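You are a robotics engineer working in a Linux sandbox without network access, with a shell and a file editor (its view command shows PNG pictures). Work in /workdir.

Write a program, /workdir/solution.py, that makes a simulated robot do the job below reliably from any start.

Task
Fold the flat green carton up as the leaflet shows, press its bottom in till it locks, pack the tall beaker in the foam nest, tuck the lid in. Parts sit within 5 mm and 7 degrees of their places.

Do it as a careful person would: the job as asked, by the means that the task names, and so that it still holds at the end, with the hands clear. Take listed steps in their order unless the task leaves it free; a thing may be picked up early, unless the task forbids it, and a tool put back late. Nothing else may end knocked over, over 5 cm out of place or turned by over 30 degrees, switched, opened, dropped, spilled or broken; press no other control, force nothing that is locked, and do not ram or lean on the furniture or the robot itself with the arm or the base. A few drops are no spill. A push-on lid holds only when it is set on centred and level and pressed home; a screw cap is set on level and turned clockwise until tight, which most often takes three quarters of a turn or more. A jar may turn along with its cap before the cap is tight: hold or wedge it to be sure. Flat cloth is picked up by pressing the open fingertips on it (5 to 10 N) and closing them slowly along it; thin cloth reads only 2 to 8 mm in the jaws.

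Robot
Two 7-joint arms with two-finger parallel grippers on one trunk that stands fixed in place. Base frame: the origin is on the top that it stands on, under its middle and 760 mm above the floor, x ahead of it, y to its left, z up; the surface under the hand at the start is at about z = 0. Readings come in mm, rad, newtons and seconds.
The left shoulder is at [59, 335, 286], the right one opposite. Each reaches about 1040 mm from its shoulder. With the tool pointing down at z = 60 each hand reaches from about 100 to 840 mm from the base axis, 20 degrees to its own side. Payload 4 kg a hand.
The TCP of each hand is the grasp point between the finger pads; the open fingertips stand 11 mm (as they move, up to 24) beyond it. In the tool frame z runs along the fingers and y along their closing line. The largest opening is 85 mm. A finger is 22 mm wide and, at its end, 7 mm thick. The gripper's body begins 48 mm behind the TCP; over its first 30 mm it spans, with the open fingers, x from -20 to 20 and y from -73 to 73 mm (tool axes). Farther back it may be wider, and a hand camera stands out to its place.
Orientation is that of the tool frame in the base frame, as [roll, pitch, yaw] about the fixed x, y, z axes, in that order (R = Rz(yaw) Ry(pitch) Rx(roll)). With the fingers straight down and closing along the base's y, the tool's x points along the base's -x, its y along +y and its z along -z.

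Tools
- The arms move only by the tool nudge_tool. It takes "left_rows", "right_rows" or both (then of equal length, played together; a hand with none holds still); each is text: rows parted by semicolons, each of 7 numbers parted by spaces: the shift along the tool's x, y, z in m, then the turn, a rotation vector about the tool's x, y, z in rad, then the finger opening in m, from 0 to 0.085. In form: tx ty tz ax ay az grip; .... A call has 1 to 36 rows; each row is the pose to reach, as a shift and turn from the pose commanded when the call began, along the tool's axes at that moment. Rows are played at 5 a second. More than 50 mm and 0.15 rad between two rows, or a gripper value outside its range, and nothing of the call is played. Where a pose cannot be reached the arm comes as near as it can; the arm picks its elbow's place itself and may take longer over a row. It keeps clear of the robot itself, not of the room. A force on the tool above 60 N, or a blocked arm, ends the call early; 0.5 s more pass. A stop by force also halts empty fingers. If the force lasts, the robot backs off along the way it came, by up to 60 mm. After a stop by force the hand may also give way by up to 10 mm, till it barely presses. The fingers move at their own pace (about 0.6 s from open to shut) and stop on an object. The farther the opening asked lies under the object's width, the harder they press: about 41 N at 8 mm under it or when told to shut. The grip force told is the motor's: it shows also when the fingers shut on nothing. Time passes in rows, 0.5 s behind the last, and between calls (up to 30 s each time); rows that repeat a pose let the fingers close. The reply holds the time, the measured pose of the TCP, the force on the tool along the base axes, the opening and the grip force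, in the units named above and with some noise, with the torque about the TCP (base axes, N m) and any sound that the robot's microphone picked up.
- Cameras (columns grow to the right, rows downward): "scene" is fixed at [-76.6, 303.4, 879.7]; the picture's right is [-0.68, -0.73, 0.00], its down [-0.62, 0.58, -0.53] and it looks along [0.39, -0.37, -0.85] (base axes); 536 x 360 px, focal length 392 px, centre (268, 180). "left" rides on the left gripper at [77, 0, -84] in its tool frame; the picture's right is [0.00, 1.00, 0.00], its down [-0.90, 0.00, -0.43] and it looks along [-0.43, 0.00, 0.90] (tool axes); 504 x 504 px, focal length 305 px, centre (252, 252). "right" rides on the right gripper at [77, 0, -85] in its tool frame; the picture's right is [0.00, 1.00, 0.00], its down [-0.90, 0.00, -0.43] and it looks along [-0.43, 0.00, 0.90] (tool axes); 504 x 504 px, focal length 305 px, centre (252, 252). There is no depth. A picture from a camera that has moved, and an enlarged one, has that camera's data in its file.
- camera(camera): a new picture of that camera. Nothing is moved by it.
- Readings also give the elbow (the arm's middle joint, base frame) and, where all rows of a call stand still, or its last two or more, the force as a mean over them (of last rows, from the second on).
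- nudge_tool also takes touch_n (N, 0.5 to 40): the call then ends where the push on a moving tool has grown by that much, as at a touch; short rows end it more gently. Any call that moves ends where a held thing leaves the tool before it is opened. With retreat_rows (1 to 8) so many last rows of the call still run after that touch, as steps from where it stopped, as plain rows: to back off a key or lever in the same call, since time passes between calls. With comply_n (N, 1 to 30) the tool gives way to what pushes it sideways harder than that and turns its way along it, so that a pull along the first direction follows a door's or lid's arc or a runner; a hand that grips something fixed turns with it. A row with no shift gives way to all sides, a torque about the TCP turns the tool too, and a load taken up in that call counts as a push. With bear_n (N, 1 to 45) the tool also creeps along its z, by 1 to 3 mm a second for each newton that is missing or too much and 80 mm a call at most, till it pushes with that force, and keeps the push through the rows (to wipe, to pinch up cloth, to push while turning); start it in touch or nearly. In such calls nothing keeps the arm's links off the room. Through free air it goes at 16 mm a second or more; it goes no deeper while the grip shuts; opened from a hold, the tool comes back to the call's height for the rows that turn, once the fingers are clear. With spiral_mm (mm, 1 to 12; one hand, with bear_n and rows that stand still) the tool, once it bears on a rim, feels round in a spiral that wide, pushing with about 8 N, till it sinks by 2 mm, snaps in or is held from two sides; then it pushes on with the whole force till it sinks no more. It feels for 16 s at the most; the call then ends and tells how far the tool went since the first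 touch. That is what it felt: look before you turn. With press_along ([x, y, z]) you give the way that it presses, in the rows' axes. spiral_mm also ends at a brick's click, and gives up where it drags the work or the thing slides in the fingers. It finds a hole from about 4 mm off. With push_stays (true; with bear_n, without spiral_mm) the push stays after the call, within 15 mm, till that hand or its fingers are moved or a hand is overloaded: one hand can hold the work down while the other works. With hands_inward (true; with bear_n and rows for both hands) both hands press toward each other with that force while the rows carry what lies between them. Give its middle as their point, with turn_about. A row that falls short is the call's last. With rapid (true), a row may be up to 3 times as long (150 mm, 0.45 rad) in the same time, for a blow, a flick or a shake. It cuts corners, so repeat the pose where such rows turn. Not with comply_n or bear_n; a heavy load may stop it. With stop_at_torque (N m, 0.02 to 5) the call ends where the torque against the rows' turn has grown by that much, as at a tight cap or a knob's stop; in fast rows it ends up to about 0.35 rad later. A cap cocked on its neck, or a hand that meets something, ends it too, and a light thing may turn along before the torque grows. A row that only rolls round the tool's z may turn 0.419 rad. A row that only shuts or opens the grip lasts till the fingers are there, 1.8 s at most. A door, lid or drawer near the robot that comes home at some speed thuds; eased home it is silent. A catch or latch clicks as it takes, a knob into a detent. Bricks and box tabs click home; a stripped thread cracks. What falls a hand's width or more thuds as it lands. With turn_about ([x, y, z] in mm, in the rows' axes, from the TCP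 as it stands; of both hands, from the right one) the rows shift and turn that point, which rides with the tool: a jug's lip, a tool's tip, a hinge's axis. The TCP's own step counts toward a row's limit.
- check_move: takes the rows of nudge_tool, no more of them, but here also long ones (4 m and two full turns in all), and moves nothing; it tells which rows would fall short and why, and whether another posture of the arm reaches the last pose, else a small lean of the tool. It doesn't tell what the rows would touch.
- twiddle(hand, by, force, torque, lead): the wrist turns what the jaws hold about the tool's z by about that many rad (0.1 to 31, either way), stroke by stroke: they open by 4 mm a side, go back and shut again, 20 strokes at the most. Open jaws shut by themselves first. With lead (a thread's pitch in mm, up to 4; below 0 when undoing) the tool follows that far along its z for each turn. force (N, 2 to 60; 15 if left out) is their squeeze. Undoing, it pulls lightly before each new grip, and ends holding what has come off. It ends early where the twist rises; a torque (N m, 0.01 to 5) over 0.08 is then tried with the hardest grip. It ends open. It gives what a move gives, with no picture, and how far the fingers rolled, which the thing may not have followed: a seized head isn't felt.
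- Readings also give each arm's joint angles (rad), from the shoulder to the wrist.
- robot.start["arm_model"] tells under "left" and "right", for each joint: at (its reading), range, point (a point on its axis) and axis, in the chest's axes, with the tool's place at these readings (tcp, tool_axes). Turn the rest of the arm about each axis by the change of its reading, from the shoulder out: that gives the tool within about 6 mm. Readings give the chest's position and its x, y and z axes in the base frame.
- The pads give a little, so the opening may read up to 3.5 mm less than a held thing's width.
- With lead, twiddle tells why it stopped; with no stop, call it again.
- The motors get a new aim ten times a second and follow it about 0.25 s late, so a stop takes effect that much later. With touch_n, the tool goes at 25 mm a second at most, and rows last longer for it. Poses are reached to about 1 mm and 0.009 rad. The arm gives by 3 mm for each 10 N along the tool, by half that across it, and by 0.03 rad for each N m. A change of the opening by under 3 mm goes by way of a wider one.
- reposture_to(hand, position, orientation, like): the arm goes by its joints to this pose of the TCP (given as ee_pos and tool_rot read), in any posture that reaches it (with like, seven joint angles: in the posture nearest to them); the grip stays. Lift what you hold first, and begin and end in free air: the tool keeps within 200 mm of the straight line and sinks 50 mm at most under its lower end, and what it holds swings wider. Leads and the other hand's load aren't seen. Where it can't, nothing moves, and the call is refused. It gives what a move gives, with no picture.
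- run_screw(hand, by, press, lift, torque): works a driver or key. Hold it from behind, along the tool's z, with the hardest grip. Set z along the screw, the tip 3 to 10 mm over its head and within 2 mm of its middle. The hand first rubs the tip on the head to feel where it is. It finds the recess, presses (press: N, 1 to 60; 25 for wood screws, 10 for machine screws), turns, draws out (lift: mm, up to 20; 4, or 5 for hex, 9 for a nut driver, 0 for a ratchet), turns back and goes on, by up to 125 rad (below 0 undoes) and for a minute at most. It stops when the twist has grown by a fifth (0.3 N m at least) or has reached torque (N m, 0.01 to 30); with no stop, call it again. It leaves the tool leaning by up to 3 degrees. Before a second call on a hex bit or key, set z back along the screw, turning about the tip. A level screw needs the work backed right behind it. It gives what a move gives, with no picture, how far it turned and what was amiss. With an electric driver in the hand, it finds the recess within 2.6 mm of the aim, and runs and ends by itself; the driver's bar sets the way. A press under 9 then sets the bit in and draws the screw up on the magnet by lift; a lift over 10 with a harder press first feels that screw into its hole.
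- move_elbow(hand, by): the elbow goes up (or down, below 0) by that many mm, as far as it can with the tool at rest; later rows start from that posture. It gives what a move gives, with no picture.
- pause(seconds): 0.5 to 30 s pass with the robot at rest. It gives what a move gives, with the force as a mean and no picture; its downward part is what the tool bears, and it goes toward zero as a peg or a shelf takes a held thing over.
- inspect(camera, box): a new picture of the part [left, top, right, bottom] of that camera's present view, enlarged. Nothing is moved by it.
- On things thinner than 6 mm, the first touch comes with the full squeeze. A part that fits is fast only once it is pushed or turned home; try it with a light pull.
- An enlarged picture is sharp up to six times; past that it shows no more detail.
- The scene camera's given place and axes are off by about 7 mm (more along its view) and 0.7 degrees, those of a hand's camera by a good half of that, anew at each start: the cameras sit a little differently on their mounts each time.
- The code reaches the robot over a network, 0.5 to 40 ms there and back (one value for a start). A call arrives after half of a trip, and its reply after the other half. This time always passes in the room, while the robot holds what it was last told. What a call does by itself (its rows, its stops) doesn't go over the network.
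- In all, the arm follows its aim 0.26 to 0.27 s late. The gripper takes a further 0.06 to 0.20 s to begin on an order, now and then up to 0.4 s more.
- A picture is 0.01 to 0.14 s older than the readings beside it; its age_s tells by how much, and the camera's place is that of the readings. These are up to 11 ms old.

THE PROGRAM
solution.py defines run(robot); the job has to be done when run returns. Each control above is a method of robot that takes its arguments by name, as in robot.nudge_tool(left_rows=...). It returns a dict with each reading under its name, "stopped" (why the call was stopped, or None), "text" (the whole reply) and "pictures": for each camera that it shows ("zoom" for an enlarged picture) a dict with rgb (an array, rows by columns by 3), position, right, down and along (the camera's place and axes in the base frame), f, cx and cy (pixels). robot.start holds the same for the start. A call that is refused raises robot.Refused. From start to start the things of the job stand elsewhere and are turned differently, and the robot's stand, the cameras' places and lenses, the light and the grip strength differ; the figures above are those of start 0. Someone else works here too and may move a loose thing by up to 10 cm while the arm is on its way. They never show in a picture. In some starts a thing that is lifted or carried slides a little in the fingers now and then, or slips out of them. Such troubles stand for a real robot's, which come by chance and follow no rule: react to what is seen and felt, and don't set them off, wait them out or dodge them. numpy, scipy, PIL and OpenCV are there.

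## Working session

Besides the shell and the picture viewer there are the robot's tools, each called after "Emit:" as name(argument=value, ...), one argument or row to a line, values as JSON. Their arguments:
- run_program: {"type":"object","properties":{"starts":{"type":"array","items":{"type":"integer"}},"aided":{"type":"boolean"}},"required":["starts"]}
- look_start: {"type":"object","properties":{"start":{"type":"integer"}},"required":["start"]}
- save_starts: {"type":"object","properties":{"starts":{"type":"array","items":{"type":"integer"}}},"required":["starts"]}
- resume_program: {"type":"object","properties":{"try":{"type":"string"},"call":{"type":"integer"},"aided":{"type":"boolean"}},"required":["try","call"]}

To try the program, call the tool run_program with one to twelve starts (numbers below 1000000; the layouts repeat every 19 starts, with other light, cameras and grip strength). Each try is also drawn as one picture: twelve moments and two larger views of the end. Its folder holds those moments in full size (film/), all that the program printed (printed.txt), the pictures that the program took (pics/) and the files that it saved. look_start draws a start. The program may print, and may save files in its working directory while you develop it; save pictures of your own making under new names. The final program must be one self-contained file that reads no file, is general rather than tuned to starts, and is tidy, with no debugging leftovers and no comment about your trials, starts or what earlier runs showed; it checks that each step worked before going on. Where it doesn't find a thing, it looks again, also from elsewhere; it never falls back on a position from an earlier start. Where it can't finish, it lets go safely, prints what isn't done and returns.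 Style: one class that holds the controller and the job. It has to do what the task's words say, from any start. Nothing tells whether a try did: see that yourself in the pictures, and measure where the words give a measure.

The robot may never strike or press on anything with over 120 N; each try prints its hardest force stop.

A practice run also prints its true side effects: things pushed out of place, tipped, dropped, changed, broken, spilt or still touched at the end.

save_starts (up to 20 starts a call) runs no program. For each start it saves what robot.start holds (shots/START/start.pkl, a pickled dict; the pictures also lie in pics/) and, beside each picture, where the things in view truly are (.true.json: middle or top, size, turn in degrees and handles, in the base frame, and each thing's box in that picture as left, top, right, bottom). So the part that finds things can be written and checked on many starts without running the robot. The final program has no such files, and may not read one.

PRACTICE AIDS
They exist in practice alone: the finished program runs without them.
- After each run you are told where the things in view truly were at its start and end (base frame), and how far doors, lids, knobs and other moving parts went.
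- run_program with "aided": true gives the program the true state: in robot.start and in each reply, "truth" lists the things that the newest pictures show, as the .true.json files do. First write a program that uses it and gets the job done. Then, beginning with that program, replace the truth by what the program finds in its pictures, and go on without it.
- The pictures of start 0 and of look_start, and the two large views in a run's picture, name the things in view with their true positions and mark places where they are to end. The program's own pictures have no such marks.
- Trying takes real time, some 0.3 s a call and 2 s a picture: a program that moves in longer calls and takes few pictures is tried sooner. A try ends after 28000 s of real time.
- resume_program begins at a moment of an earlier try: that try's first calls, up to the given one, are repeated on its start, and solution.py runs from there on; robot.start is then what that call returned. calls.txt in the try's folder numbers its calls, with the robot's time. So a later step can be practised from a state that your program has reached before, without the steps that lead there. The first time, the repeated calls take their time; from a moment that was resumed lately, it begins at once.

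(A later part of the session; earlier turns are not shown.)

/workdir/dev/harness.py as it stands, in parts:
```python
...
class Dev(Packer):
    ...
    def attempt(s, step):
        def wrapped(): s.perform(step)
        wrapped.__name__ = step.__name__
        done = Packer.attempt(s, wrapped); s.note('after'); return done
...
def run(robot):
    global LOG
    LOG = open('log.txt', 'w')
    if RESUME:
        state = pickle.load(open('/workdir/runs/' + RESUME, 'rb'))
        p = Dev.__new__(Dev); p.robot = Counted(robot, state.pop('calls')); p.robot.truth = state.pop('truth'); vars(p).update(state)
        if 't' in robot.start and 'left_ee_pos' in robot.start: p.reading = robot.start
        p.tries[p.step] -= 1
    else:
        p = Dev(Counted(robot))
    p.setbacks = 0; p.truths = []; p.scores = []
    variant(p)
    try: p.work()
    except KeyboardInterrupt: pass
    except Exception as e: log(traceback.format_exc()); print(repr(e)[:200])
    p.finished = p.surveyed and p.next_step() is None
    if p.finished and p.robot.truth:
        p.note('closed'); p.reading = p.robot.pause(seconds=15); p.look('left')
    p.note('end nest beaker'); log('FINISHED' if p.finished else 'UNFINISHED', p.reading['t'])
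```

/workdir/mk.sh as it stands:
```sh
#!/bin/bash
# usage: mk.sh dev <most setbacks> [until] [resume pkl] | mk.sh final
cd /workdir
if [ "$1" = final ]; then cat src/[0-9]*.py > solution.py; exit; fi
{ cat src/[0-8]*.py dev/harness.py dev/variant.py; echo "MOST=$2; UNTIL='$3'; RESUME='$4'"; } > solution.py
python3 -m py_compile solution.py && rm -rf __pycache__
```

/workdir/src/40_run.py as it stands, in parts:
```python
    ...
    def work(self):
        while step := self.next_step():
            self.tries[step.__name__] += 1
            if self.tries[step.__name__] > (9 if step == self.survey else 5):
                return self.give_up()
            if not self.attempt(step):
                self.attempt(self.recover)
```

```bash
cd /workdir; python3 - <<'EOF'
h=open('dev/harness.py').read()
h=h.replace("    try: p.work()\n","    try:\n        if RESUME and p.step == 'recover': p.attempt(p.recover)\n        p.work()\n")
open('dev/harness.py','w').write(h)
EOF
./mk.sh dev 3 pick_beaker 054_start3032/ckpt_250_recover.pkl
```

```text
(no output)
```

Emit:
resume_program(
  try="054_start3032",
  call=250,
  aided=true,
)

```text
start 3032: the program ran to its end; ended at 470 s after 27 calls; force stops 0; side effects: none; picture: runs/056_start3032/film.png
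truly, at the start (base frame, mm): green beaker carton middle [293.0, 244.0, 0.0], turned 117.0 degrees; foam nest middle [184.0, -6.0, 32.0], turned 133.0 degrees; tall beaker middle [336.0, 36.0, 54.0], turned 90.0 degrees; tuck flap middle [568.0, 501.0, 141.0], turned to 87.0 degrees (shut 90.0, open 0.0); tuck flap middle [572.0, 29.0, 270.0], turned to 78.0 degrees (shut 90.0, open 0.0); front wall middle [568.0, 29.0, 178.0], turned to 90.0 degrees (shut 0.0, open 90.0); lid middle [618.0, 499.0, 135.0], turned to 72.0 degrees (shut 90.0, open -15.0); tuck flap middle [570.0, 385.0, 133.0], turned to 86.0 degrees (shut 90.0, open 0.0); first dust flap middle [611.0, 465.0, 121.0], turned to 82.0 degrees (shut 90.0, open 0.0); second dust flap middle [614.0, 534.0, 121.0], turned to 82.0 degrees (shut 90.0, open 0.0); second dust flap middle [616.0, 418.0, 121.0], turned to 84.5 degrees (shut 90.0, open 0.0); first dust flap middle [615.0, -6.0, 242.0], turned to 80.0 degrees (shut 90.0, open 0.0); white foam pad middle [723.0, 491.0, 296.0], turned -90.0 degrees; front wall middle [566.0, 146.0, 178.0], turned to 89.9 degrees (shut 0.0, open 90.0); lid middle [622.0, 28.0, 259.0], turned to 67.0 degrees (shut 90.0, open -15.0); lid middle [620.0, 383.0, 131.0], turned to 76.5 degrees (shut 90.0, open -15.0)
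truly, at the end (base frame, mm): green beaker carton middle [390.0, 163.0, 60.0], turned 177.0 degrees; foam nest middle [391.0, 214.0, 28.0], turned -3.0 degrees; tall beaker middle [206.0, 110.0, 46.0], turned 143.0 degrees; green beaker carton tuck flap middle [390.0, 163.0, 228.0], turned to -0.0 degrees (shut 90.0, open 0.0); green beaker carton lid middle [390.0, 163.0, 169.0], turned to -0.2 degrees (shut 90.0, open 0.0); tuck flap middle [557.0, 263.0, 235.0], turned to 63.0 degrees (shut 90.0, open 0.0); green beaker carton first dust flap middle [332.0, 218.0, 138.0], turned to -15.5 degrees (shut 90.0, open 0.0); green beaker carton second dust flap middle [452.0, 213.0, 138.0], turned to -15.7 degrees (shut 90.0, open 0.0); tuck flap middle [570.0, 146.0, 267.0], turned to 87.0 degrees (shut 90.0, open 0.0); front wall middle [561.0, 263.0, 178.0], turned to 89.9 degrees (shut 0.0, open 90.0); lid middle [610.0, 263.0, 242.0], turned to 87.2 degrees (shut 90.0, open -15.0); front wall middle [566.0, 146.0, 178.0], turned to 89.9 degrees (shut 0.0, open 90.0); lid middle [619.0, 146.0, 258.0], turned to 68.5 degrees (shut 90.0, open -15.0); green beaker carton front wall middle [393.0, 262.0, 58.0], turned to 89.0 degrees (shut 90.0, open 4.0); other side wall middle [612.0, 317.0, 180.0], turned to 89.9 degrees (shut 0.0, open 90.0); other side wall middle [616.0, 201.0, 179.0], turned to 89.9 degrees (shut 0.0, open 90.0)
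truly, parts that move: tuck flap turns from 90 (shut) to 0 (open) degrees: 87 at the start, 87 to 87 on the way, 87 at the end; tuck flap turns from 90 (shut) to 0 (open) degrees: 78 at the start, 78 to 78 on the way, 78 at the end; front wall turns from 0 (shut) to 90 (open) degrees: 90 at the start, 90 to 90 on the way, 90 at the end; lid turns from 90 (shut) to -15 (open) degrees: 72 at the start, 72 to 72 on the way, 72 at the end; tuck flap turns from 90 (shut) to 0 (open) degrees: 86 at the start, 86 to 86 on the way, 86 at the end; first dust flap turns from 90 (shut) to 0 (open) degrees: 82 at the start, 82 to 82 on the way, 82 at the end; second dust flap turns from 90 (shut) to 0 (open) degrees: 82 at the start, 82 to 82 on the way, 82 at the end; second dust flap turns from 90 (shut) to 0 (open) degrees: 84.5 at the start, 84.5 to 84.5 on the way, 84.5 at the end
```

```bash
cd /workdir; cut -c1-200 runs/056_start3032/log.txt; ./mk.sh dev 3 pick_beaker 054_start3032/ckpt_239_stand_beaker.pkl
```

```text
recover call 250 t 426.2
      call 252 nudge_tool ["right hand out of reach, approached as far as the arm can: row 3 (row 3: the arm would meet the robot's body; short by 16.0 mm and 0.0 rad)"]
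      SHORT [('right', [1.76, 0.98, -0.3, 1.16, 1.02, 2.05, -2.48], array([130.1, 138.9, 260.9]))]
      call 254 reposture_to []
    after c255 t438  ([390.0, 163.0, 60.0], 177.0, 90) F [ 0.1 -0.2 -0. ] [-0.5  0.1 -0.3] op 85.1 85.0
survey call 255 t 437.8
    see c273 thin 0.96 0.73 0.75/200 0.75/200 0.73 0.75/200 0.74/199 err [-0.7  0.1  0.2] [ 0.  0. -0.] nest [-8.  -3.  -0.9] 3 0 2 beaker [0.1 0.6 0.3] 0 0
    see c277 cart standing 0.96/226 moved [ 0.  0. -0.] err [-0.4  0.1 -0. ] [ 0.  0. -0.]
    after c277 t470 dust1=-16 dust2=-16 tube=89 ([390.0, 163.0, 60.0], 177.0, 90) F [ 0.3  0.  -0.1] [-0.2 -0.   0. ] op 85.1 85.0
pick_beaker call 277 t 470.5
    end nest beaker c277 t470 dust1=-16 dust2=-16 tube=89 ([390.0, 163.0, 60.0], 177.0, 90) F [ 0.3  0.  -0.1] [-0.2 -0.   0. ] op 85.1 85.0 ('nest', [391.0, 214.0, 28.0], 2) ('beaker', [206.0, 110.0,
UNFINISHED 470.5
```

Emit:
resume_program(
  try="054_start3032",
  call=239,
  aided=true,
)

```text
start 3032: the program ran to its end; ended at 433 s after 14 calls; force stops 0; side effects: none; picture: runs/057_start3032/film.png
truly, at the start (base frame, mm): green beaker carton middle [293.0, 244.0, 0.0], turned 117.0 degrees; foam nest middle [184.0, -6.0, 32.0], turned 133.0 degrees; tall beaker middle [336.0, 36.0, 54.0], turned 90.0 degrees; tuck flap middle [568.0, 501.0, 141.0], turned to 87.0 degrees (shut 90.0, open 0.0); tuck flap middle [572.0, 29.0, 270.0], turned to 78.0 degrees (shut 90.0, open 0.0); front wall middle [568.0, 29.0, 178.0], turned to 90.0 degrees (shut 0.0, open 90.0); lid middle [618.0, 499.0, 135.0], turned to 72.0 degrees (shut 90.0, open -15.0); tuck flap middle [570.0, 385.0, 133.0], turned to 86.0 degrees (shut 90.0, open 0.0); first dust flap middle [611.0, 465.0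, 121.0], turned to 82.0 degrees (shut 90.0, open 0.0); second dust flap middle [614.0, 534.0, 121.0], turned to 82.0 degrees (shut 90.0, open 0.0); second dust flap middle [616.0, 418.0, 121.0], turned to 84.5 degrees (shut 90.0, open 0.0); first dust flap middle [615.0, -6.0, 242.0], turned to 80.0 degrees (shut 90.0, open 0.0); white foam pad middle [723.0, 491.0, 296.0], turned -90.0 degrees; front wall middle [566.0, 146.0, 178.0], turned to 89.9 degrees (shut 0.0, open 90.0); lid middle [622.0, 28.0, 259.0], turned to 67.0 degrees (shut 90.0, open -15.0); lid middle [620.0, 383.0, 131.0], turned to 76.5 degrees (shut 90.0, open -15.0)
truly, at the end (base frame, mm): green beaker carton middle [390.0, 163.0, 60.0], turned 177.0 degrees; tall beaker middle [415.0, -172.0, 46.0], turned -127.0 degrees; tuck flap middle [557.0, 263.0, 235.0], turned to 63.0 degrees (shut 90.0, open 0.0); white foam pad middle [726.0, 401.0, 336.0], turned -90.0 degrees; lid middle [610.0, 263.0, 242.0], turned to 87.2 degrees (shut 90.0, open -15.0); white foam pad middle [728.0, 491.0, 336.0], turned -90.0 degrees; white foam pad middle [727.0, 401.0, 296.0], turned -90.0 degrees; white foam pad middle [723.0, 491.0, 296.0], turned -90.0 degrees; white foam pad middle [724.0, 312.0, 336.0], turned -90.0 degrees; tuck flap middle [570.0, 385.0, 133.0], turned to 86.0 degrees (shut 90.0, open 0.0); front wall middle [561.0, 263.0, 178.0], turned to 89.9 degrees (shut 0.0, open 90.0); tuck flap middle [568.0, 501.0, 141.0], turned to 87.0 degrees (shut 90.0, open 0.0); white foam pad middle [728.0, 401.0, 257.0], turned -90.0 degrees; white foam pad middle [726.0, 312.0, 296.0], turned -90.0 degrees; white foam pad middle [726.0, 490.0, 257.0], turned -90.0 degrees; white foam pad middle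 [727.0, 583.0, 336.0], turned -90.0 degrees
truly, parts that move: tuck flap turns from 90 (shut) to 0 (open) degrees: 87 at the start, 87 to 87 on the way, 87 at the end; tuck flap turns from 90 (shut) to 0 (open) degrees: 78 at the start, 78 to 78 on the way, 78 at the end; front wall turns from 0 (shut) to 90 (open) degrees: 90 at the start, 90 to 90 on the way, 90 at the end; lid turns from 90 (shut) to -15 (open) degrees: 72 at the start, 72 to 72 on the way, 72 at the end; tuck flap turns from 90 (shut) to 0 (open) degrees: 86 at the start, 86 to 86 on the way, 86 at the end; first dust flap turns from 90 (shut) to 0 (open) degrees: 82 at the start, 82 to 82 on the way, 82 at the end; second dust flap turns from 90 (shut) to 0 (open) degrees: 82 at the start, 82 to 82 on the way, 82 at the end; second dust flap turns from 90 (shut) to 0 (open) degrees: 84.5 at the start, 84.5 to 84.5 on the way, 84.5 at the end
```

```bash
cd /workdir; cut -c1-200 runs/057_start3032/log.txt
```

```text
stand_beaker call 239 t 403.7
      call 242 reposture_to []
    see c252 beak aslant 0.79/30 moved [-2. -1.  1.] beaker [ 0.   0.1 -0.3] 1 0
    after c253 t433  ([390.0, 163.0, 60.0], 177.0, 90) F [-0.6  0.2  0.6] [-0.2  0.4  0. ] op 85.1 84.9
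pick_beaker call 253 t 432.9
    end nest beaker c253 t433  ([390.0, 163.0, 60.0], 177.0, 90) F [-0.6  0.2  0.6] [-0.2  0.4  0. ] op 85.1 84.9 ('beaker', [415.0, -172.0, 46.0], 0)
UNFINISHED 432.9
```

```bash
cd /workdir; ./mk.sh final; python3 -m py_compile solution.py; rm -rf __pycache__; python3 -m pyflakes solution.py 2>&1 | head; awk 'length>120' solution.py | wc -l; wc solution.py; grep -n "open(\|pickle\|truth" solution.py; cp -r src tmp/src_v7
```

```text
python3.13: No module named pyflakes
29
 1548 10204 85895 solution.py
```

Emit:
run_program(
  starts=[4001,4002,4003,4004,4005,4006,4007,4008,4009,4010,4011,4012],
)

```text
start 4001: the program ran to its end; ended at 418 s after 229 calls; force stops 0; side effects: none; picture: runs/058_start4001/film.png
truly, at the start (base frame, mm): green beaker carton middle [293.0, 244.0, 0.0], turned 117.0 degrees; foam nest middle [184.0, -6.0, 32.0], turned 133.0 degrees; tall beaker middle [336.0, 36.0, 54.0], turned 90.0 degrees; tuck flap middle [572.0, 29.0, 270.0], turned to 78.0 degrees (shut 90.0, open 0.0); front wall middle [568.0, 29.0, 178.0], turned to 90.0 degrees (shut 0.0, open 90.0); first dust flap middle [615.0, -6.0, 242.0], turned to 80.0 degrees (shut 90.0, open 0.0); tuck flap middle [562.0, 35.0, 111.0], turned to 58.0 degrees (shut 90.0, open 0.0); tuck flap middle [570.0, 146.0, 267.0], turned to 87.0 degrees (shut 90.0, open 0.0); lid middle [622.0, 28.0, 259.0], turned to 67.0 degrees (shut 90.0, open -15.0); front wall middle [566.0, 146.0, 178.0], turned to 89.9 degrees (shut 0.0, open 90.0); side wall middle [617.0, -26.0, 179.0], turned to 90.0 degrees (shut 0.0, open 90.0); first dust flap middle [613.0, 111.0, 242.0], turned to 80.0 degrees (shut 90.0, open 0.0); notched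 bottom flap middle [598.0, 29.0, 123.0], turned to 89.8 degrees (shut 90.0, open 0.0); side wall middle [616.0, 91.0, 179.0], turned to 89.9 degrees (shut 0.0, open 90.0); other side wall middle [619.0, 83.0, 179.0], turned to 90.0 degrees (shut 0.0, open 90.0); tuck flap middle [568.0, 501.0, 141.0], turned to 87.0 degrees (shut 90.0, open 0.0)
truly, at the end (base frame, mm): tuck flap middle [557.0, 263.0, 235.0], turned to 63.0 degrees (shut 90.0, open 0.0); green beaker carton lid middle [382.0, 211.0, 120.0], turned to 90.0 degrees (shut 90.0, open 0.0); green beaker carton first dust flap middle [348.0, 216.0, 119.0], turned to 89.9 degrees (shut 90.0, open 0.0); green beaker carton tuck flap middle [384.0, 259.0, 110.0], turned to 96.4 degrees (shut 90.0, open 0.0); tuck flap middle [570.0, 146.0, 267.0], turned to 87.0 degrees (shut 90.0, open 0.0); front wall middle [561.0, 263.0, 178.0], turned to 89.9 degrees (shut 0.0, open 90.0); lid middle [610.0, 263.0, 242.0], turned to 87.2 degrees (shut 90.0, open -15.0); front wall middle [566.0, 146.0, 178.0], turned to 89.9 degrees (shut 0.0, open 90.0); green beaker carton front wall middle [383.0, 261.0, 58.0], turned to 89.3 degrees (shut 90.0, open 4.0); lid middle [619.0, 146.0, 258.0], turned to 68.5 degrees (shut 90.0, open -15.0); green beaker carton side wall middle [327.0, 213.0, 59.0], turned to 89.3 degrees (shut 90.0, open 4.0); side wall middle [610.0, 208.0, 179.0], turned to 89.9 degrees (shut 0.0, open 90.0); green beaker carton other side wall middle [436.0, 209.0, 59.0], turned to 89.3 degrees (shut 90.0, open 4.0); other side wall middle [616.0, 201.0, 179.0], turned to 89.9 degrees (shut 0.0, open 90.0); tuck flap middle [563.0, 267.0, 111.0], turned to 58.0 degrees (shut 90.0, open 0.0); first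 dust flap middle [613.0, 111.0, 242.0], turned to 80.0 degrees (shut 90.0, open 0.0)
truly, parts that move: tuck flap turns from 90 (shut) to 0 (open) degrees: 78 at the start, 78 to 78 on the way, 78 at the end; front wall turns from 0 (shut) to 90 (open) degrees: 90 at the start, 90 to 90 on the way, 90 at the end; first dust flap turns from 90 (shut) to 0 (open) degrees: 80 at the start, 80 to 80 on the way, 80 at the end; tuck flap turns from 90 (shut) to 0 (open) degrees: 58 at the start, 58 to 58 on the way, 58 at the end; tuck flap turns from 90 (shut) to 0 (open) degrees: 87 at the start, 87 to 87 on the way, 87 at the end; lid turns from 90 (shut) to -15 (open) degrees: 67 at the start, 67 to 87.2 on the way, 68.5 at the end; front wall turns from 0 (shut) to 90 (open) degrees: 89.9 at the start, 89.9 to 89.9 on the way, 89.9 at the end; side wall turns from 0 (shut) to 90 (open) degrees: 90 at the start, 90 to 90 on the way, 90 at the end

start 4002: the program ran to its end; ended at 549 s after 326 calls; force stops 0; side effects: none; picture: runs/058_start4002/film.png
truly, at the start (base frame, mm): green beaker carton middle [367.0, 103.0, 0.0], turned 138.0 degrees; foam nest middle [214.0, -166.0, 32.0], turned 139.0 degrees; tall beaker middle [393.0, -141.0, 54.0], turned -90.0 degrees; tuck flap middle [607.0, 113.0, 235.0], turned to 63.0 degrees (shut 90.0, open 0.0); front wall middle [611.0, 113.0, 178.0], turned to 89.9 degrees (shut 0.0, open 90.0); tuck flap middle [622.0, -121.0, 270.0], turned to 78.0 degrees (shut 90.0, open 0.0); front wall middle [618.0, -121.0, 178.0], turned to 90.0 degrees (shut 0.0, open 90.0); lid middle [660.0, 113.0, 242.0], turned to 87.2 degrees (shut 90.0, open -15.0); tuck flap middle [620.0, 235.0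, 133.0], turned to 86.0 degrees (shut 90.0, open 0.0); other side wall middle [661.0, 167.0, 180.0], turned to 89.9 degrees (shut 0.0, open 90.0); first dust flap middle [664.0, -156.0, 242.0], turned to 80.0 degrees (shut 90.0, open 0.0); tuck flap middle [613.0, 117.0, 111.0], turned to 58.0 degrees (shut 90.0, open 0.0); tuck flap middle [620.0, -4.0, 267.0], turned to 87.0 degrees (shut 90.0, open 0.0); side wall middle [667.0, -176.0, 179.0], turned to 90.0 degrees (shut 0.0, open 90.0); lid middle [672.0, -122.0, 259.0], turned to 67.0 degrees (shut 90.0, open -15.0); tuck flap middle [612.0, -115.0, 111.0], turned to 58.0 degrees (shut 90.0, open 0.0)
truly, at the end (base frame, mm): green beaker carton lid middle [389.0, 164.0, 120.0], turned to 90.1 degrees (shut 90.0, open 0.0); green beaker carton first dust flap middle [354.0, 168.0, 119.0], turned to 89.9 degrees (shut 90.0, open 0.0); green beaker carton tuck flap middle [391.0, 212.0, 110.0], turned to 94.9 degrees (shut 90.0, open 0.0); tuck flap middle [607.0, 113.0, 235.0], turned to 63.0 degrees (shut 90.0, open 0.0); green beaker carton front wall middle [390.0, 213.0, 58.0], turned to 89.3 degrees (shut 90.0, open 4.0); green beaker carton side wall middle [334.0, 166.0, 59.0], turned to 89.3 degrees (shut 90.0, open 4.0); front wall middle [611.0, 113.0, 178.0], turned to 89.9 degrees (shut 0.0, open 90.0); lid middle [660.0, 113.0, 242.0], turned to 87.2 degrees (shut 90.0, open -15.0); tuck flap middle [620.0, 235.0, 133.0], turned to 86.0 degrees (shut 90.0, open 0.0); tuck flap middle [620.0, -4.0, 267.0], turned to 87.0 degrees (shut 90.0, open 0.0); tuck flap middle [613.0, 117.0, 111.0], turned to 58.0 degrees (shut 90.0, open 0.0); green beaker carton notched bottom flap middle [389.0, 184.0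, 3.0], turned to 89.8 degrees (shut 90.0, open 0.0); second dust flap middle [663.0, 31.0, 242.0], turned to 80.0 degrees (shut 90.0, open 0.0); notched bottom flap middle [641.0, 113.0, 122.0], turned to 89.9 degrees (shut 90.0, open 0.0); front wall middle [616.0, -4.0, 178.0], turned to 89.9 degrees (shut 0.0, open 90.0); lid middle [670.0, 233.0, 131.0], turned to 76.5 degrees (shut 90.0, open -15.0)
truly, parts that move: tuck flap turns from 90 (shut) to 0 (open) degrees: 63 at the start, 63 to 63 on the way, 63 at the end; front wall turns from 0 (shut) to 90 (open) degrees: 89.9 at the start, 89.9 to 89.9 on the way, 89.9 at the end; tuck flap turns from 90 (shut) to 0 (open) degrees: 78 at the start, 78 to 78 on the way, 78 at the end; front wall turns from 0 (shut) to 90 (open) degrees: 90 at the start, 90 to 90 on the way, 90 at the end; lid turns from 90 (shut) to -15 (open) degrees: 87.2 at the start, 87.2 to 87.2 on the way, 87.2 at the end; tuck flap turns from 90 (shut) to 0 (open) degrees: 86 at the start, 86 to 86 on the way, 86 at the end; other side wall turns from 0 (shut) to 90 (open) degrees: 89.9 at the start, 89.9 to 89.9 on the way, 89.9 at the end; first dust flap turns from 90 (shut) to 0 (open) degrees: 80 at the start, 80 to 88.5 on the way, 80 at the end
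bend tuck: the left hand was stopped: stopped in row 12 (left hand): the arm was blocked; the commanded pose is now the measured one
survey: the carton is not seen on the table
survey: the carton is not seen on the table

start 4003: the program ran to its end; ended at 411 s after 227 calls; force stops 0; side effects: none; picture: runs/058_start4003/film.png
truly, at the start (base frame, mm): green beaker carton middle [325.0, 227.0, 1.0], turned -68.0 degrees; foam nest middle [207.0, 3.0, 32.0], turned -108.0 degrees; tall beaker middle [366.0, 45.0, 54.0], turned 104.0 degrees; tuck flap middle [607.0, 313.0, 235.0], turned to 63.0 degrees (shut 90.0, open 0.0); tuck flap middle [622.0, 79.0, 270.0], turned to 78.0 degrees (shut 90.0, open 0.0); second dust flap middle [658.0, 347.0, 239.0], turned to 88.5 degrees (shut 90.0, open 0.0); front wall middle [611.0, 313.0, 178.0], turned to 89.9 degrees (shut 0.0, open 90.0); front wall middle [618.0, 79.0, 178.0], turned to 90.0 degrees (shut 0.0, open 90.0); beaker board middle [305.0, 4.0, 4.0], turned -87.0 degrees; lid middle [660.0, 313.0, 242.0], turned to 87.2 degrees (shut 90.0, open -15.0); tuck flap middle [620.0, 435.0, 133.0], turned to 86.0 degrees (shut 90.0, open 0.0); green beaker carton front wall middle [359.0, 137.0, 10.0], turned to 4.0 degrees (shut 90.0, open 4.0); green beaker carton side wall middle [362.0, 132.0, 5.0], turned to 4.0 degrees (shut 90.0, open 4.0); green beaker carton notched bottom flap middle [280.0, 105.0, 10.0], turned to 0.1 degrees (shut 90.0, open 0.0); other side wall middle [662.0, 367.0, 180.0], turned to 89.9 degrees (shut 0.0, open 90.0); tuck flap middle [612.0, 85.0, 111.0], turned to 58.0 degrees (shut 90.0, open 0.0)
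truly, at the end (base frame, mm): green beaker carton middle [383.0, 174.0, 60.0], turned 178.0 degrees; green beaker carton lid middle [384.0, 223.0, 120.0], turned to 90.0 degrees (shut 90.0, open 0.0); green beaker carton first dust flap middle [349.0, 228.0, 119.0], turned to 89.7 degrees (shut 90.0, open 0.0); green beaker carton tuck flap middle [385.0, 271.0, 110.0], turned to 97.8 degrees (shut 90.0, open 0.0); tuck flap middle [607.0, 313.0, 235.0], turned to 63.0 degrees (shut 90.0, open 0.0); green beaker carton front wall middle [384.0, 273.0, 58.0], turned to 89.3 degrees (shut 90.0, open 4.0); green beaker carton side wall middle [329.0, 225.0, 59.0], turned to 89.3 degrees (shut 90.0, open 4.0); green beaker carton other side wall middle [438.0, 222.0, 59.0], turned to 89.3 degrees (shut 90.0, open 4.0); front wall middle [611.0, 313.0, 178.0], turned to 89.9 degrees (shut 0.0, open 90.0); front wall middle [616.0, 196.0, 178.0], turned to 89.9 degrees (shut 0.0, open 90.0); lid middle [660.0, 313.0, 242.0], turned to 87.2 degrees (shut 90.0, open -15.0); lid middle [669.0, 196.0, 258.0], turned to 68.5 degrees (shut 90.0, open -15.0); tuck flap middle [612.0, 202.0, 111.0], turned to 58.0 degrees (shut 90.0, open 0.0); front wall middle [618.0, 79.0, 178.0], turned to 90.0 degrees (shut 0.0, open 90.0); notched bottom flap middle [646.0, 196.0, 122.0], turned to 89.9 degrees (shut 90.0, open 0.0); other side wall middle [669.0, 133.0, 179.0], turned to 90.0 degrees (shut 0.0, open 90.0)
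truly, parts that move: tuck flap turns from 90 (shut) to 0 (open) degrees: 63 at the start, 63 to 63 on the way, 63 at the end; tuck flap turns from 90 (shut) to 0 (open) degrees: 78 at the start, 78 to 78 on the way, 78 at the end; second dust flap turns from 90 (shut) to 0 (open) degrees: 88.5 at the start, 88.5 to 88.5 on the way, 88.5 at the end; front wall turns from 0 (shut) to 90 (open) degrees: 89.9 at the start, 89.9 to 89.9 on the way, 89.9 at the end; front wall turns from 0 (shut) to 90 (open) degrees: 90 at the start, 90 to 90 on the way, 90 at the end; lid turns from 90 (shut) to -15 (open) degrees: 87.2 at the start, 67 to 87.2 on the way, 68.5 at the end; tuck flap turns from 90 (shut) to 0 (open) degrees: 86 at the start, 86 to 86 on the way, 86 at the end; green beaker carton front wall turns from 90 (shut) to 4 (open) degrees: 4 at the start, 4 to 91.2 on the way, 89.3 at the end

start 4004: the program ran to its end; ended at 420 s after 229 calls; force stops 0; side effects: none; picture: runs/058_start4004/film.png
truly, at the start (base frame, mm): green beaker carton middle [250.0, 344.0, 0.0], turned 36.0 degrees; foam nest middle [159.0, 147.0, 32.0], turned 5.0 degrees; tall beaker middle [351.0, 91.0, 54.0], turned -157.0 degrees; tuck flap middle [557.0, 413.0, 235.0], turned to 63.0 degrees (shut 90.0, open 0.0); front wall middle [561.0, 413.0, 178.0], turned to 89.9 degrees (shut 0.0, open 90.0); tuck flap middle [570.0, 535.0, 133.0], turned to 86.0 degrees (shut 90.0, open 0.0); other side wall middle [612.0, 467.0, 180.0], turned to 89.9 degrees (shut 0.0, open 90.0); tuck flap middle [563.0, 417.0, 111.0], turned to 58.0 degrees (shut 90.0, open 0.0); notched bottom flap middle [591.0, 413.0, 122.0], turned to 89.9 degrees (shut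 90.0, open 0.0); first dust flap middle [615.0, 499.0, 121.0], turned to 84.5 degrees (shut 90.0, open 0.0); second dust flap middle [614.0, 451.0, 119.0], turned to 89.9 degrees (shut 90.0, open 0.0); lid middle [620.0, 533.0, 131.0], turned to 76.5 degrees (shut 90.0, open -15.0); lid middle [617.0, 417.0, 120.0], turned to 90.1 degrees (shut 90.0, open -15.0); second hooked bottom flap middle [628.0, 448.0, 122.0], turned to 89.7 degrees (shut 90.0, open 0.0); front wall middle [569.0, 535.0, 58.0], turned to 90.0 degrees (shut 0.0, open 90.0); front wall middle [567.0, 417.0, 58.0], turned to 90.0 degrees (shut 0.0, open 90.0)
truly, at the end (base frame, mm): green beaker carton middle [337.0, 229.0, 60.0], turned 177.0 degrees; green beaker carton lid middle [339.0, 278.0, 120.0], turned to 89.9 degrees (shut 90.0, open 0.0); green beaker carton first dust flap middle [304.0, 283.0, 119.0], turned to 89.7 degrees (shut 90.0, open 0.0); green beaker carton tuck flap middle [341.0, 325.0, 110.0], turned to 97.2 degrees (shut 90.0, open 0.0); green beaker carton front wall middle [340.0, 328.0, 58.0], turned to 89.3 degrees (shut 90.0, open 4.0); front wall middle [566.0, 296.0, 178.0], turned to 89.9 degrees (shut 0.0, open 90.0); green beaker carton side wall middle [284.0, 281.0, 59.0], turned to 89.3 degrees (shut 90.0, open 4.0); green beaker carton other side wall middle [393.0, 275.0, 59.0], turned to 89.3 degrees (shut 90.0, open 4.0); front wall middle [561.0, 413.0, 178.0], turned to 89.9 degrees (shut 0.0, open 90.0); front wall middle [568.0, 179.0, 178.0], turned to 90.0 degrees (shut 0.0, open 90.0); tuck flap middle [562.0, 302.0, 111.0], turned to 58.0 degrees (shut 90.0, open 0.0); other side wall middle [619.0, 233.0, 179.0], turned to 90.0 degrees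 (shut 0.0, open 90.0); notched bottom flap middle [596.0, 296.0, 122.0], turned to 89.9 degrees (shut 90.0, open 0.0); tuck flap middle [562.0, 185.0, 111.0], turned to 58.0 degrees (shut 90.0, open 0.0); front wall middle [566.0, 302.0, 58.0], turned to 90.0 degrees (shut 0.0, open 90.0); notched bottom flap middle [598.0, 179.0, 123.0], turned to 89.8 degrees (shut 90.0, open 0.0)
truly, parts that move: tuck flap turns from 90 (shut) to 0 (open) degrees: 63 at the start, 63 to 63 on the way, 63 at the end; front wall turns from 0 (shut) to 90 (open) degrees: 89.9 at the start, 89.9 to 89.9 on the way, 89.9 at the end; tuck flap turns from 90 (shut) to 0 (open) degrees: 86 at the start, 86 to 86 on the way, 86 at the end; other side wall turns from 0 (shut) to 90 (open) degrees: 89.9 at the start, 89.9 to 90 on the way, 90 at the end; tuck flap turns from 90 (shut) to 0 (open) degrees: 58 at the start, 58 to 58 on the way, 58 at the end; notched bottom flap turns from 90 (shut) to 0 (open) degrees: 89.9 at the start, 89.8 to 89.9 on the way, 89.9 at the end; first dust flap turns from 90 (shut) to 0 (open) degrees: 84.5 at the start, 80 to 84.5 on the way, 82 at the end; second dust flap turns from 90 (shut) to 0 (open) degrees: 89.9 at the start, 80 to 89.9 on the way, 80 at the end

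start 4005: the program ran to its end; ended at 399 s after 225 calls; force stops 0; side effects: none; picture: runs/058_start4005/film.png
truly, at the start (base frame, mm): green beaker carton middle [378.0, 250.0, 0.0], turned 179.0 degrees; foam nest middle [275.0, -30.0, 32.0], turned -90.0 degrees; tall beaker middle [372.0, 25.0, 54.0], turned 92.0 degrees; tuck flap middle [618.0, 501.0, 141.0], turned to 87.0 degrees (shut 90.0, open 0.0); tuck flap middle [620.0, 385.0, 133.0], turned to 86.0 degrees (shut 90.0, open 0.0); tuck flap middle [607.0, 263.0, 235.0], turned to 63.0 degrees (shut 90.0, open 0.0); tuck flap middle [622.0, 29.0, 270.0], turned to 78.0 degrees (shut 90.0, open 0.0); front wall middle [618.0, 29.0, 178.0], turned to 90.0 degrees (shut 0.0, open 90.0); second dust flap middle [658.0, 297.0, 239.0], turned to 88.5 degrees (shut 90.0, open 0.0); beaker board middle [325.0, -30.0, 4.0], turned -90.0 degrees; front wall middle [611.0, 263.0, 178.0], turned to 89.9 degrees (shut 0.0, open 90.0); gift carton blank middle [400.0, 525.0, 38.0], turned -90.0 degrees; other side wall middle [661.0, 318.0, 180.0], turned to 89.9 degrees (shut 0.0, open 90.0); first dust flap middle [661.0, 465.0, 121.0], turned to 82.0 degrees (shut 90.0, open 0.0); lid middle [481.0, 503.0, 25.0], turned to 5.1 degrees (shut 90.0, open -15.0); lid middle [668.0, 499.0, 135.0], turned to 72.0 degrees (shut 90.0, open -15.0)
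truly, at the end (base frame, mm): green beaker carton middle [380.0, 163.0, 60.0], turned 178.0 degrees; green beaker carton lid middle [382.0, 212.0, 120.0], turned to 90.0 degrees (shut 90.0, open 0.0); green beaker carton first dust flap middle [347.0, 217.0, 119.0], turned to 89.7 degrees (shut 90.0, open 0.0); green beaker carton tuck flap middle [384.0, 260.0, 110.0], turned to 97.8 degrees (shut 90.0, open 0.0); tuck flap middle [607.0, 263.0, 235.0], turned to 63.0 degrees (shut 90.0, open 0.0); tuck flap middle [620.0, 146.0, 267.0], turned to 87.0 degrees (shut 90.0, open 0.0); green beaker carton front wall middle [383.0, 262.0, 58.0], turned to 89.3 degrees (shut 90.0, open 4.0); front wall middle [611.0, 263.0, 178.0], turned to 89.9 degrees (shut 0.0, open 90.0); green beaker carton side wall middle [326.0, 215.0, 59.0], turned to 89.3 degrees (shut 90.0, open 4.0); green beaker carton other side wall middle [436.0, 210.0, 59.0], turned to 89.3 degrees (shut 90.0, open 4.0); lid middle [660.0, 263.0, 242.0], turned to 87.2 degrees (shut 90.0, open -15.0); front wall middle [616.0, 146.0, 178.0], turned to 89.9 degrees (shut 0.0, open 90.0); lid middle [669.0, 146.0, 258.0], turned to 68.5 degrees (shut 90.0, open -15.0); tuck flap middle [613.0, 268.0, 111.0], turned to 58.0 degrees (shut 90.0, open 0.0); side wall middle [660.0, 208.0, 179.0], turned to 89.9 degrees (shut 0.0, open 90.0); other side wall middle [666.0, 201.0, 179.0], turned to 89.9 degrees (shut 0.0, open 90.0)
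truly, parts that move: tuck flap turns from 90 (shut) to 0 (open) degrees: 87 at the start, 87 to 87 on the way, 87 at the end; tuck flap turns from 90 (shut) to 0 (open) degrees: 86 at the start, 86 to 86 on the way, 86 at the end; tuck flap turns from 90 (shut) to 0 (open) degrees: 63 at the start, 63 to 63 on the way, 63 at the end; tuck flap turns from 90 (shut) to 0 (open) degrees: 78 at the start, 78 to 78 on the way, 78 at the end; front wall turns from 0 (shut) to 90 (open) degrees: 90 at the start, 90 to 90 on the way, 90 at the end; second dust flap turns from 90 (shut) to 0 (open) degrees: 88.5 at the start, 80 to 88.5 on the way, 80 at the end; front wall turns from 0 (shut) to 90 (open) degrees: 89.9 at the start, 89.9 to 89.9 on the way, 89.9 at the end; other side wall turns from 0 (shut) to 90 (open) degrees: 89.9 at the start, 89.9 to 89.9 on the way, 89.9 at the end

start 4006: the program ran to its end; ended at 427 s after 232 calls; force stops 0; side effects: none; picture: runs/058_start4006/film.png
truly, at the start (base frame, mm): green beaker carton middle [205.0, 151.0, 0.0], turned -2.0 degrees; foam nest middle [202.0, -112.0, 32.0], turned 101.0 degrees; tall beaker middle [303.0, -68.0, 54.0], turned -70.0 degrees; tuck flap middle [557.0, 163.0, 235.0], turned to 63.0 degrees (shut 90.0, open 0.0); front wall middle [561.0, 163.0, 178.0], turned to 89.9 degrees (shut 0.0, open 90.0); tuck flap middle [570.0, 285.0, 133.0], turned to 86.0 degrees (shut 90.0, open 0.0); second dust flap middle [608.0, 197.0, 239.0], turned to 88.5 degrees (shut 90.0, open 0.0); other side wall middle [611.0, 217.0, 180.0], turned to 89.9 degrees (shut 0.0, open 90.0); lid middle [610.0, 163.0, 242.0], turned to 87.2 degrees (shut 90.0, open -15.0);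 tuck flap middle [563.0, 167.0, 111.0], turned to 58.0 degrees (shut 90.0, open 0.0); lid middle [620.0, 283.0, 131.0], turned to 76.5 degrees (shut 90.0, open -15.0); first dust flap middle [615.0, 249.0, 121.0], turned to 84.5 degrees (shut 90.0, open 0.0); notched bottom flap middle [591.0, 163.0, 122.0], turned to 89.9 degrees (shut 90.0, open 0.0); second dust flap middle [616.0, 318.0, 121.0], turned to 84.5 degrees (shut 90.0, open 0.0); second dust flap middle [614.0, 201.0, 119.0], turned to 89.9 degrees (shut 90.0, open 0.0); tuck flap middle [568.0, 401.0, 141.0], turned to 87.0 degrees (shut 90.0, open 0.0)
truly, at the end (base frame, mm): green beaker carton lid middle [385.0, 211.0, 121.0], turned to 88.2 degrees (shut 90.0, open 0.0); green beaker carton first dust flap middle [350.0, 216.0, 119.0], turned to 88.8 degrees (shut 90.0, open 0.0); green beaker carton tuck flap middle [387.0, 259.0, 113.0], turned to 98.0 degrees (shut 90.0, open 0.0); tuck flap middle [557.0, 163.0, 235.0], turned to 63.0 degrees (shut 90.0, open 0.0); front wall middle [561.0, 163.0, 178.0], turned to 89.9 degrees (shut 0.0, open 90.0); lid middle [610.0, 163.0, 242.0], turned to 87.2 degrees (shut 90.0, open -15.0); green beaker carton front wall middle [386.0, 261.0, 58.0], turned to 89.3 degrees (shut 90.0, open 4.0); tuck flap middle [570.0, 285.0, 133.0], turned to 86.0 degrees (shut 90.0, open 0.0); other side wall middle [611.0, 217.0, 180.0], turned to 89.9 degrees (shut 0.0, open 90.0); green beaker carton side wall middle [330.0, 213.0, 59.0], turned to 89.3 degrees (shut 90.0, open 4.0); green beaker carton other side wall middle [439.0, 210.0, 59.0], turned to 89.3 degrees (shut 90.0, open 4.0); tuck flap middle [570.0, 46.0, 267.0], turned to 87.0 degrees (shut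 90.0, open 0.0); tuck flap middle [563.0, 167.0, 111.0], turned to 58.0 degrees (shut 90.0, open 0.0); second dust flap middle [613.0, 81.0, 242.0], turned to 80.0 degrees (shut 90.0, open 0.0); tuck flap middle [568.0, 401.0, 141.0], turned to 87.0 degrees (shut 90.0, open 0.0); notched bottom flap middle [591.0, 163.0, 122.0], turned to 89.9 degrees (shut 90.0, open 0.0)
truly, parts that move: tuck flap turns from 90 (shut) to 0 (open) degrees: 63 at the start, 63 to 63 on the way, 63 at the end; front wall turns from 0 (shut) to 90 (open) degrees: 89.9 at the start, 89.9 to 90 on the way, 89.9 at the end; tuck flap turns from 90 (shut) to 0 (open) degrees: 86 at the start, 86 to 86 on the way, 86 at the end; second dust flap turns from 90 (shut) to 0 (open) degrees: 88.5 at the start, 88.5 to 88.5 on the way, 88.5 at the end; other side wall turns from 0 (shut) to 90 (open) degrees: 89.9 at the start, 89.9 to 89.9 on the way, 89.9 at the end; lid turns from 90 (shut) to -15 (open) degrees: 87.2 at the start, 87.2 to 87.2 on the way, 87.2 at the end; tuck flap turns from 90 (shut) to 0 (open) degrees: 58 at the start, 58 to 58 on the way, 58 at the end; lid turns from 90 (shut) to -15 (open) degrees: 76.5 at the start, 76.5 to 76.5 on the way, 76.5 at the end

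start 4007: the program ran to its end; ended at 472 s after 262 calls; force stops 0; side effects: none; picture: runs/058_start4007/film.png
truly, at the start (base frame, mm): green beaker carton middle [349.0, 408.0, 0.0], turned -175.0 degrees; foam nest middle [220.0, 149.0, 32.0], turned 174.0 degrees; tall beaker middle [319.0, 87.0, 54.0], turned 69.0 degrees; tuck flap middle [557.0, 413.0, 235.0], turned to 63.0 degrees (shut 90.0, open 0.0); second dust flap middle [608.0, 447.0, 239.0], turned to 88.5 degrees (shut 90.0, open 0.0); front wall middle [561.0, 413.0, 178.0], turned to 89.9 degrees (shut 0.0, open 90.0); lid middle [611.0, 413.0, 242.0], turned to 87.2 degrees (shut 90.0, open -15.0); other side wall middle [612.0, 467.0, 180.0], turned to 89.9 degrees (shut 0.0, open 90.0); tuck flap middle [570.0, 535.0, 133.0], turned to 86.0 degrees (shut 90.0, open 0.0); tuck flap middle [563.0, 417.0, 111.0], turned to 58.0 degrees (shut 90.0, open 0.0); lid middle [620.0, 533.0, 131.0], turned to 76.5 degrees (shut 90.0, open -15.0); first dust flap middle [615.0, 499.0, 121.0], turned to 84.5 degrees (shut 90.0, open 0.0); notched bottom flap middle [591.0, 413.0, 122.0], turned to 89.9 degrees (shut 90.0, open 0.0); tuck flap middle [570.0, 296.0, 267.0], turned to 87.0 degrees (shut 90.0, open 0.0); tuck flap middle [569.0, 651.0, 141.0], turned to 87.0 degrees (shut 90.0, open 0.0); second dust flap middle [613.0, 331.0, 242.0], turned to 80.0 degrees (shut 90.0, open 0.0)
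truly, at the end (base frame, mm): green beaker carton middle [359.0, 226.0, 60.0], turned 177.0 degrees; green beaker carton lid middle [361.0, 275.0, 120.0], turned to 90.0 degrees (shut 90.0, open 0.0); green beaker carton first dust flap middle [326.0, 280.0, 119.0], turned to 89.7 degrees (shut 90.0, open 0.0); green beaker carton tuck flap middle [363.0, 323.0, 110.0], turned to 97.6 degrees (shut 90.0, open 0.0); tuck flap middle [570.0, 296.0, 267.0], turned to 87.0 degrees (shut 90.0, open 0.0); tuck flap middle [557.0, 413.0, 235.0], turned to 63.0 degrees (shut 90.0, open 0.0); front wall middle [566.0, 296.0, 178.0], turned to 89.9 degrees (shut 0.0, open 90.0); tuck flap middle [572.0, 179.0, 270.0], turned to 78.0 degrees (shut 90.0, open 0.0); second dust flap middle [613.0, 331.0, 242.0], turned to 80.0 degrees (shut 90.0, open 0.0); lid middle [619.0, 296.0, 258.0], turned to 68.5 degrees (shut 90.0, open -15.0); front wall middle [561.0, 413.0, 178.0], turned to 89.9 degrees (shut 0.0, open 90.0); green beaker carton front wall middle [362.0, 325.0, 58.0], turned to 89.3 degrees (shut 90.0, open 4.0); first dust flap middle [613.0, 261.0, 242.0], turned to 80.0 degrees (shut 90.0, open 0.0); green beaker carton side wall middle [306.0, 278.0, 59.0], turned to 89.3 degrees (shut 90.0, open 4.0); lid middle [611.0, 413.0, 242.0], turned to 87.2 degrees (shut 90.0, open -15.0); second dust flap middle [616.0, 213.0, 242.0], turned to 80.0 degrees (shut 90.0, open 0.0)
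truly, parts that move: tuck flap turns from 90 (shut) to 0 (open) degrees: 63 at the start, 63 to 63 on the way, 63 at the end; second dust flap turns from 90 (shut) to 0 (open) degrees: 88.5 at the start, 88.5 to 88.5 on the way, 88.5 at the end; front wall turns from 0 (shut) to 90 (open) degrees: 89.9 at the start, 89.9 to 90 on the way, 89.9 at the end; lid turns from 90 (shut) to -15 (open) degrees: 87.2 at the start, 87.2 to 87.2 on the way, 87.2 at the end; other side wall turns from 0 (shut) to 90 (open) degrees: 89.9 at the start, 89.9 to 90 on the way, 89.9 at the end; tuck flap turns from 90 (shut) to 0 (open) degrees: 86 at the start, 86 to 86 on the way, 86 at the end; tuck flap turns from 90 (shut) to 0 (open) degrees: 58 at the start, 58 to 58 on the way, 58 at the end; lid turns from 90 (shut) to -15 (open) degrees: 76.5 at the start, 76.5 to 76.5 on the way, 76.5 at the end

start 4008: the program ran to its end; ended at 477 s after 262 calls; force stops 0; side effects: none; picture: runs/058_start4008/film.png
truly, at the start (base frame, mm): green beaker carton middle [424.0, 188.0, 0.0], turned 6.0 degrees; foam nest middle [211.0, -56.0, 32.0], turned 115.0 degrees; tall beaker middle [467.0, -102.0, 46.0], turned -108.0 degrees; tuck flap middle [607.0, 213.0, 235.0], turned to 63.0 degrees (shut 90.0, open 0.0); front wall middle [618.0, -21.0, 178.0], turned to 90.0 degrees (shut 0.0, open 90.0); front wall middle [611.0, 213.0, 178.0], turned to 89.9 degrees (shut 0.0, open 90.0); first dust flap middle [664.0, -56.0, 242.0], turned to 80.0 degrees (shut 90.0, open 0.0); tuck flap middle [620.0, 335.0, 133.0], turned to 86.0 degrees (shut 90.0, open 0.0); boxed beaker leaflet middle [586.0, -253.0, 124.0], turned -90.0 degrees; side wall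 middle [667.0, -76.0, 179.0], turned to 90.0 degrees (shut 0.0, open 90.0); lid middle [660.0, 213.0, 242.0], turned to 87.2 degrees (shut 90.0, open -15.0); tuck flap middle [612.0, -15.0, 111.0], turned to 58.0 degrees (shut 90.0, open 0.0); other side wall middle [662.0, 267.0, 180.0], turned to 89.9 degrees (shut 0.0, open 90.0); lid middle [672.0, -22.0, 259.0], turned to 67.0 degrees (shut 90.0, open -15.0); tuck flap middle [618.0, 451.0, 141.0], turned to 87.0 degrees (shut 90.0, open 0.0); notched bottom flap middle [648.0, -21.0, 123.0], turned to 89.8 degrees (shut 90.0, open 0.0)
truly, at the end (base frame, mm): green beaker carton middle [387.0, 164.0, 60.0], turned 178.0 degrees; green beaker carton lid middle [388.0, 213.0, 120.0], turned to 90.1 degrees (shut 90.0, open 0.0); green beaker carton first dust flap middle [353.0, 218.0, 119.0], turned to 89.9 degrees (shut 90.0, open 0.0); green beaker carton tuck flap middle [390.0, 261.0, 110.0], turned to 96.3 degrees (shut 90.0, open 0.0); green beaker carton front wall middle [389.0, 263.0, 58.0], turned to 89.3 degrees (shut 90.0, open 4.0); front wall middle [611.0, 213.0, 178.0], turned to 89.9 degrees (shut 0.0, open 90.0); green beaker carton side wall middle [333.0, 215.0, 59.0], turned to 89.3 degrees (shut 90.0, open 4.0); tuck flap middle [620.0, 96.0, 267.0], turned to 87.0 degrees (shut 90.0, open 0.0); front wall middle [616.0, 96.0, 178.0], turned to 89.9 degrees (shut 0.0, open 90.0); tuck flap middle [613.0, 217.0, 111.0], turned to 58.0 degrees (shut 90.0, open 0.0); green beaker carton notched bottom flap middle [388.0, 234.0, 3.0], turned to 89.8 degrees (shut 90.0, open 0.0); notched bottom flap middle [641.0, 213.0, 122.0], turned to 89.9 degrees (shut 90.0, open 0.0); lid middle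 [669.0, 96.0, 258.0], turned to 68.5 degrees (shut 90.0, open -15.0); other side wall middle [666.0, 151.0, 179.0], turned to 89.9 degrees (shut 0.0, open 90.0); first dust flap middle [662.0, 61.0, 242.0], turned to 80.0 degrees (shut 90.0, open 0.0); tuck flap middle [612.0, 102.0, 111.0], turned to 58.0 degrees (shut 90.0, open 0.0)
truly, parts that move: tuck flap turns from 90 (shut) to 0 (open) degrees: 63 at the start, 63 to 63 on the way, 63 at the end; front wall turns from 0 (shut) to 90 (open) degrees: 90 at the start, 90 to 90 on the way, 90 at the end; front wall turns from 0 (shut) to 90 (open) degrees: 89.9 at the start, 89.9 to 89.9 on the way, 89.9 at the end; first dust flap turns from 90 (shut) to 0 (open) degrees: 80 at the start, 80 to 88.5 on the way, 80 at the end; tuck flap turns from 90 (shut) to 0 (open) degrees: 86 at the start, 86 to 86 on the way, 86 at the end; side wall turns from 0 (shut) to 90 (open) degrees: 90 at the start, 89.9 to 90 on the way, 89.9 at the end; lid turns from 90 (shut) to -15 (open) degrees: 87.2 at the start, 87.2 to 87.2 on the way, 87.2 at the end; tuck flap turns from 90 (shut) to 0 (open) degrees: 58 at the start, 58 to 58 on the way, 58 at the end

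start 4009: the program ran to its end; ended at 419 s after 227 calls; force stops 0; side effects: none; picture: runs/058_start4009/film.png
truly, at the start (base frame, mm): green beaker carton middle [248.0, 69.0, 0.0], turned 44.0 degrees; foam nest middle [198.0, -94.0, 32.0], turned -68.0 degrees; tall beaker middle [344.0, -71.0, 54.0], turned -138.0 degrees; tuck flap middle [557.0, 163.0, 235.0], turned to 63.0 degrees (shut 90.0, open 0.0); front wall middle [561.0, 163.0, 178.0], turned to 89.9 degrees (shut 0.0, open 90.0); tuck flap middle [570.0, 46.0, 267.0], turned to 87.0 degrees (shut 90.0, open 0.0); lid middle [610.0, 163.0, 242.0], turned to 87.2 degrees (shut 90.0, open -15.0); tuck flap middle [572.0, -71.0, 270.0], turned to 78.0 degrees (shut 90.0, open 0.0); first dust flap middle [614.0, -106.0, 242.0], turned to 80.0 degrees (shut 90.0, open 0.0); side wall middle [617.0, -126.0, 179.0], turned to 90.0 degrees (shut 0.0, open 90.0); second dust flap middle [613.0, 81.0, 242.0], turned to 80.0 degrees (shut 90.0, open 0.0); front wall middle [566.0, 46.0, 178.0], turned to 89.9 degrees (shut 0.0, open 90.0); front wall middle [568.0, -71.0, 178.0], turned to 90.0 degrees (shut 0.0, open 90.0); lid middle [622.0, -72.0, 259.0], turned to 67.0 degrees (shut 90.0, open -15.0); other side wall middle [611.0, 217.0, 180.0], turned to 89.9 degrees (shut 0.0, open 90.0); tuck flap middle [563.0, 167.0, 111.0], turned to 58.0 degrees (shut 90.0, open 0.0)
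truly, at the end (base frame, mm): green beaker carton lid middle [386.0, 211.0, 120.0], turned to 90.0 degrees (shut 90.0, open 0.0); tuck flap middle [557.0, 163.0, 235.0], turned to 63.0 degrees (shut 90.0, open 0.0); green beaker carton first dust flap middle [351.0, 216.0, 119.0], turned to 89.7 degrees (shut 90.0, open 0.0); green beaker carton tuck flap middle [388.0, 258.0, 110.0], turned to 98.7 degrees (shut 90.0, open 0.0); front wall middle [561.0, 163.0, 178.0], turned to 89.9 degrees (shut 0.0, open 90.0); lid middle [610.0, 163.0, 242.0], turned to 87.2 degrees (shut 90.0, open -15.0); green beaker carton front wall middle [387.0, 261.0, 58.0], turned to 89.3 degrees (shut 90.0, open 4.0); tuck flap middle [570.0, 285.0, 133.0], turned to 86.0 degrees (shut 90.0, open 0.0); other side wall middle [611.0, 217.0, 180.0], turned to 89.9 degrees (shut 0.0, open 90.0); green beaker carton other side wall middle [440.0, 209.0, 59.0], turned to 89.3 degrees (shut 90.0, open 4.0); tuck flap middle [570.0, 46.0, 267.0], turned to 87.0 degrees (shut 90.0, open 0.0); tuck flap middle [563.0, 167.0, 111.0], turned to 58.0 degrees (shut 90.0, open 0.0); second dust flap middle [613.0, 81.0, 242.0], turned to 80.0 degrees (shut 90.0, open 0.0); tuck flap middle [568.0, 401.0, 141.0], turned to 87.0 degrees (shut 90.0, open 0.0); notched bottom flap middle [591.0, 163.0, 122.0], turned to 89.9 degrees (shut 90.0, open 0.0); lid middle [620.0, 283.0, 131.0], turned to 76.5 degrees (shut 90.0, open -15.0)
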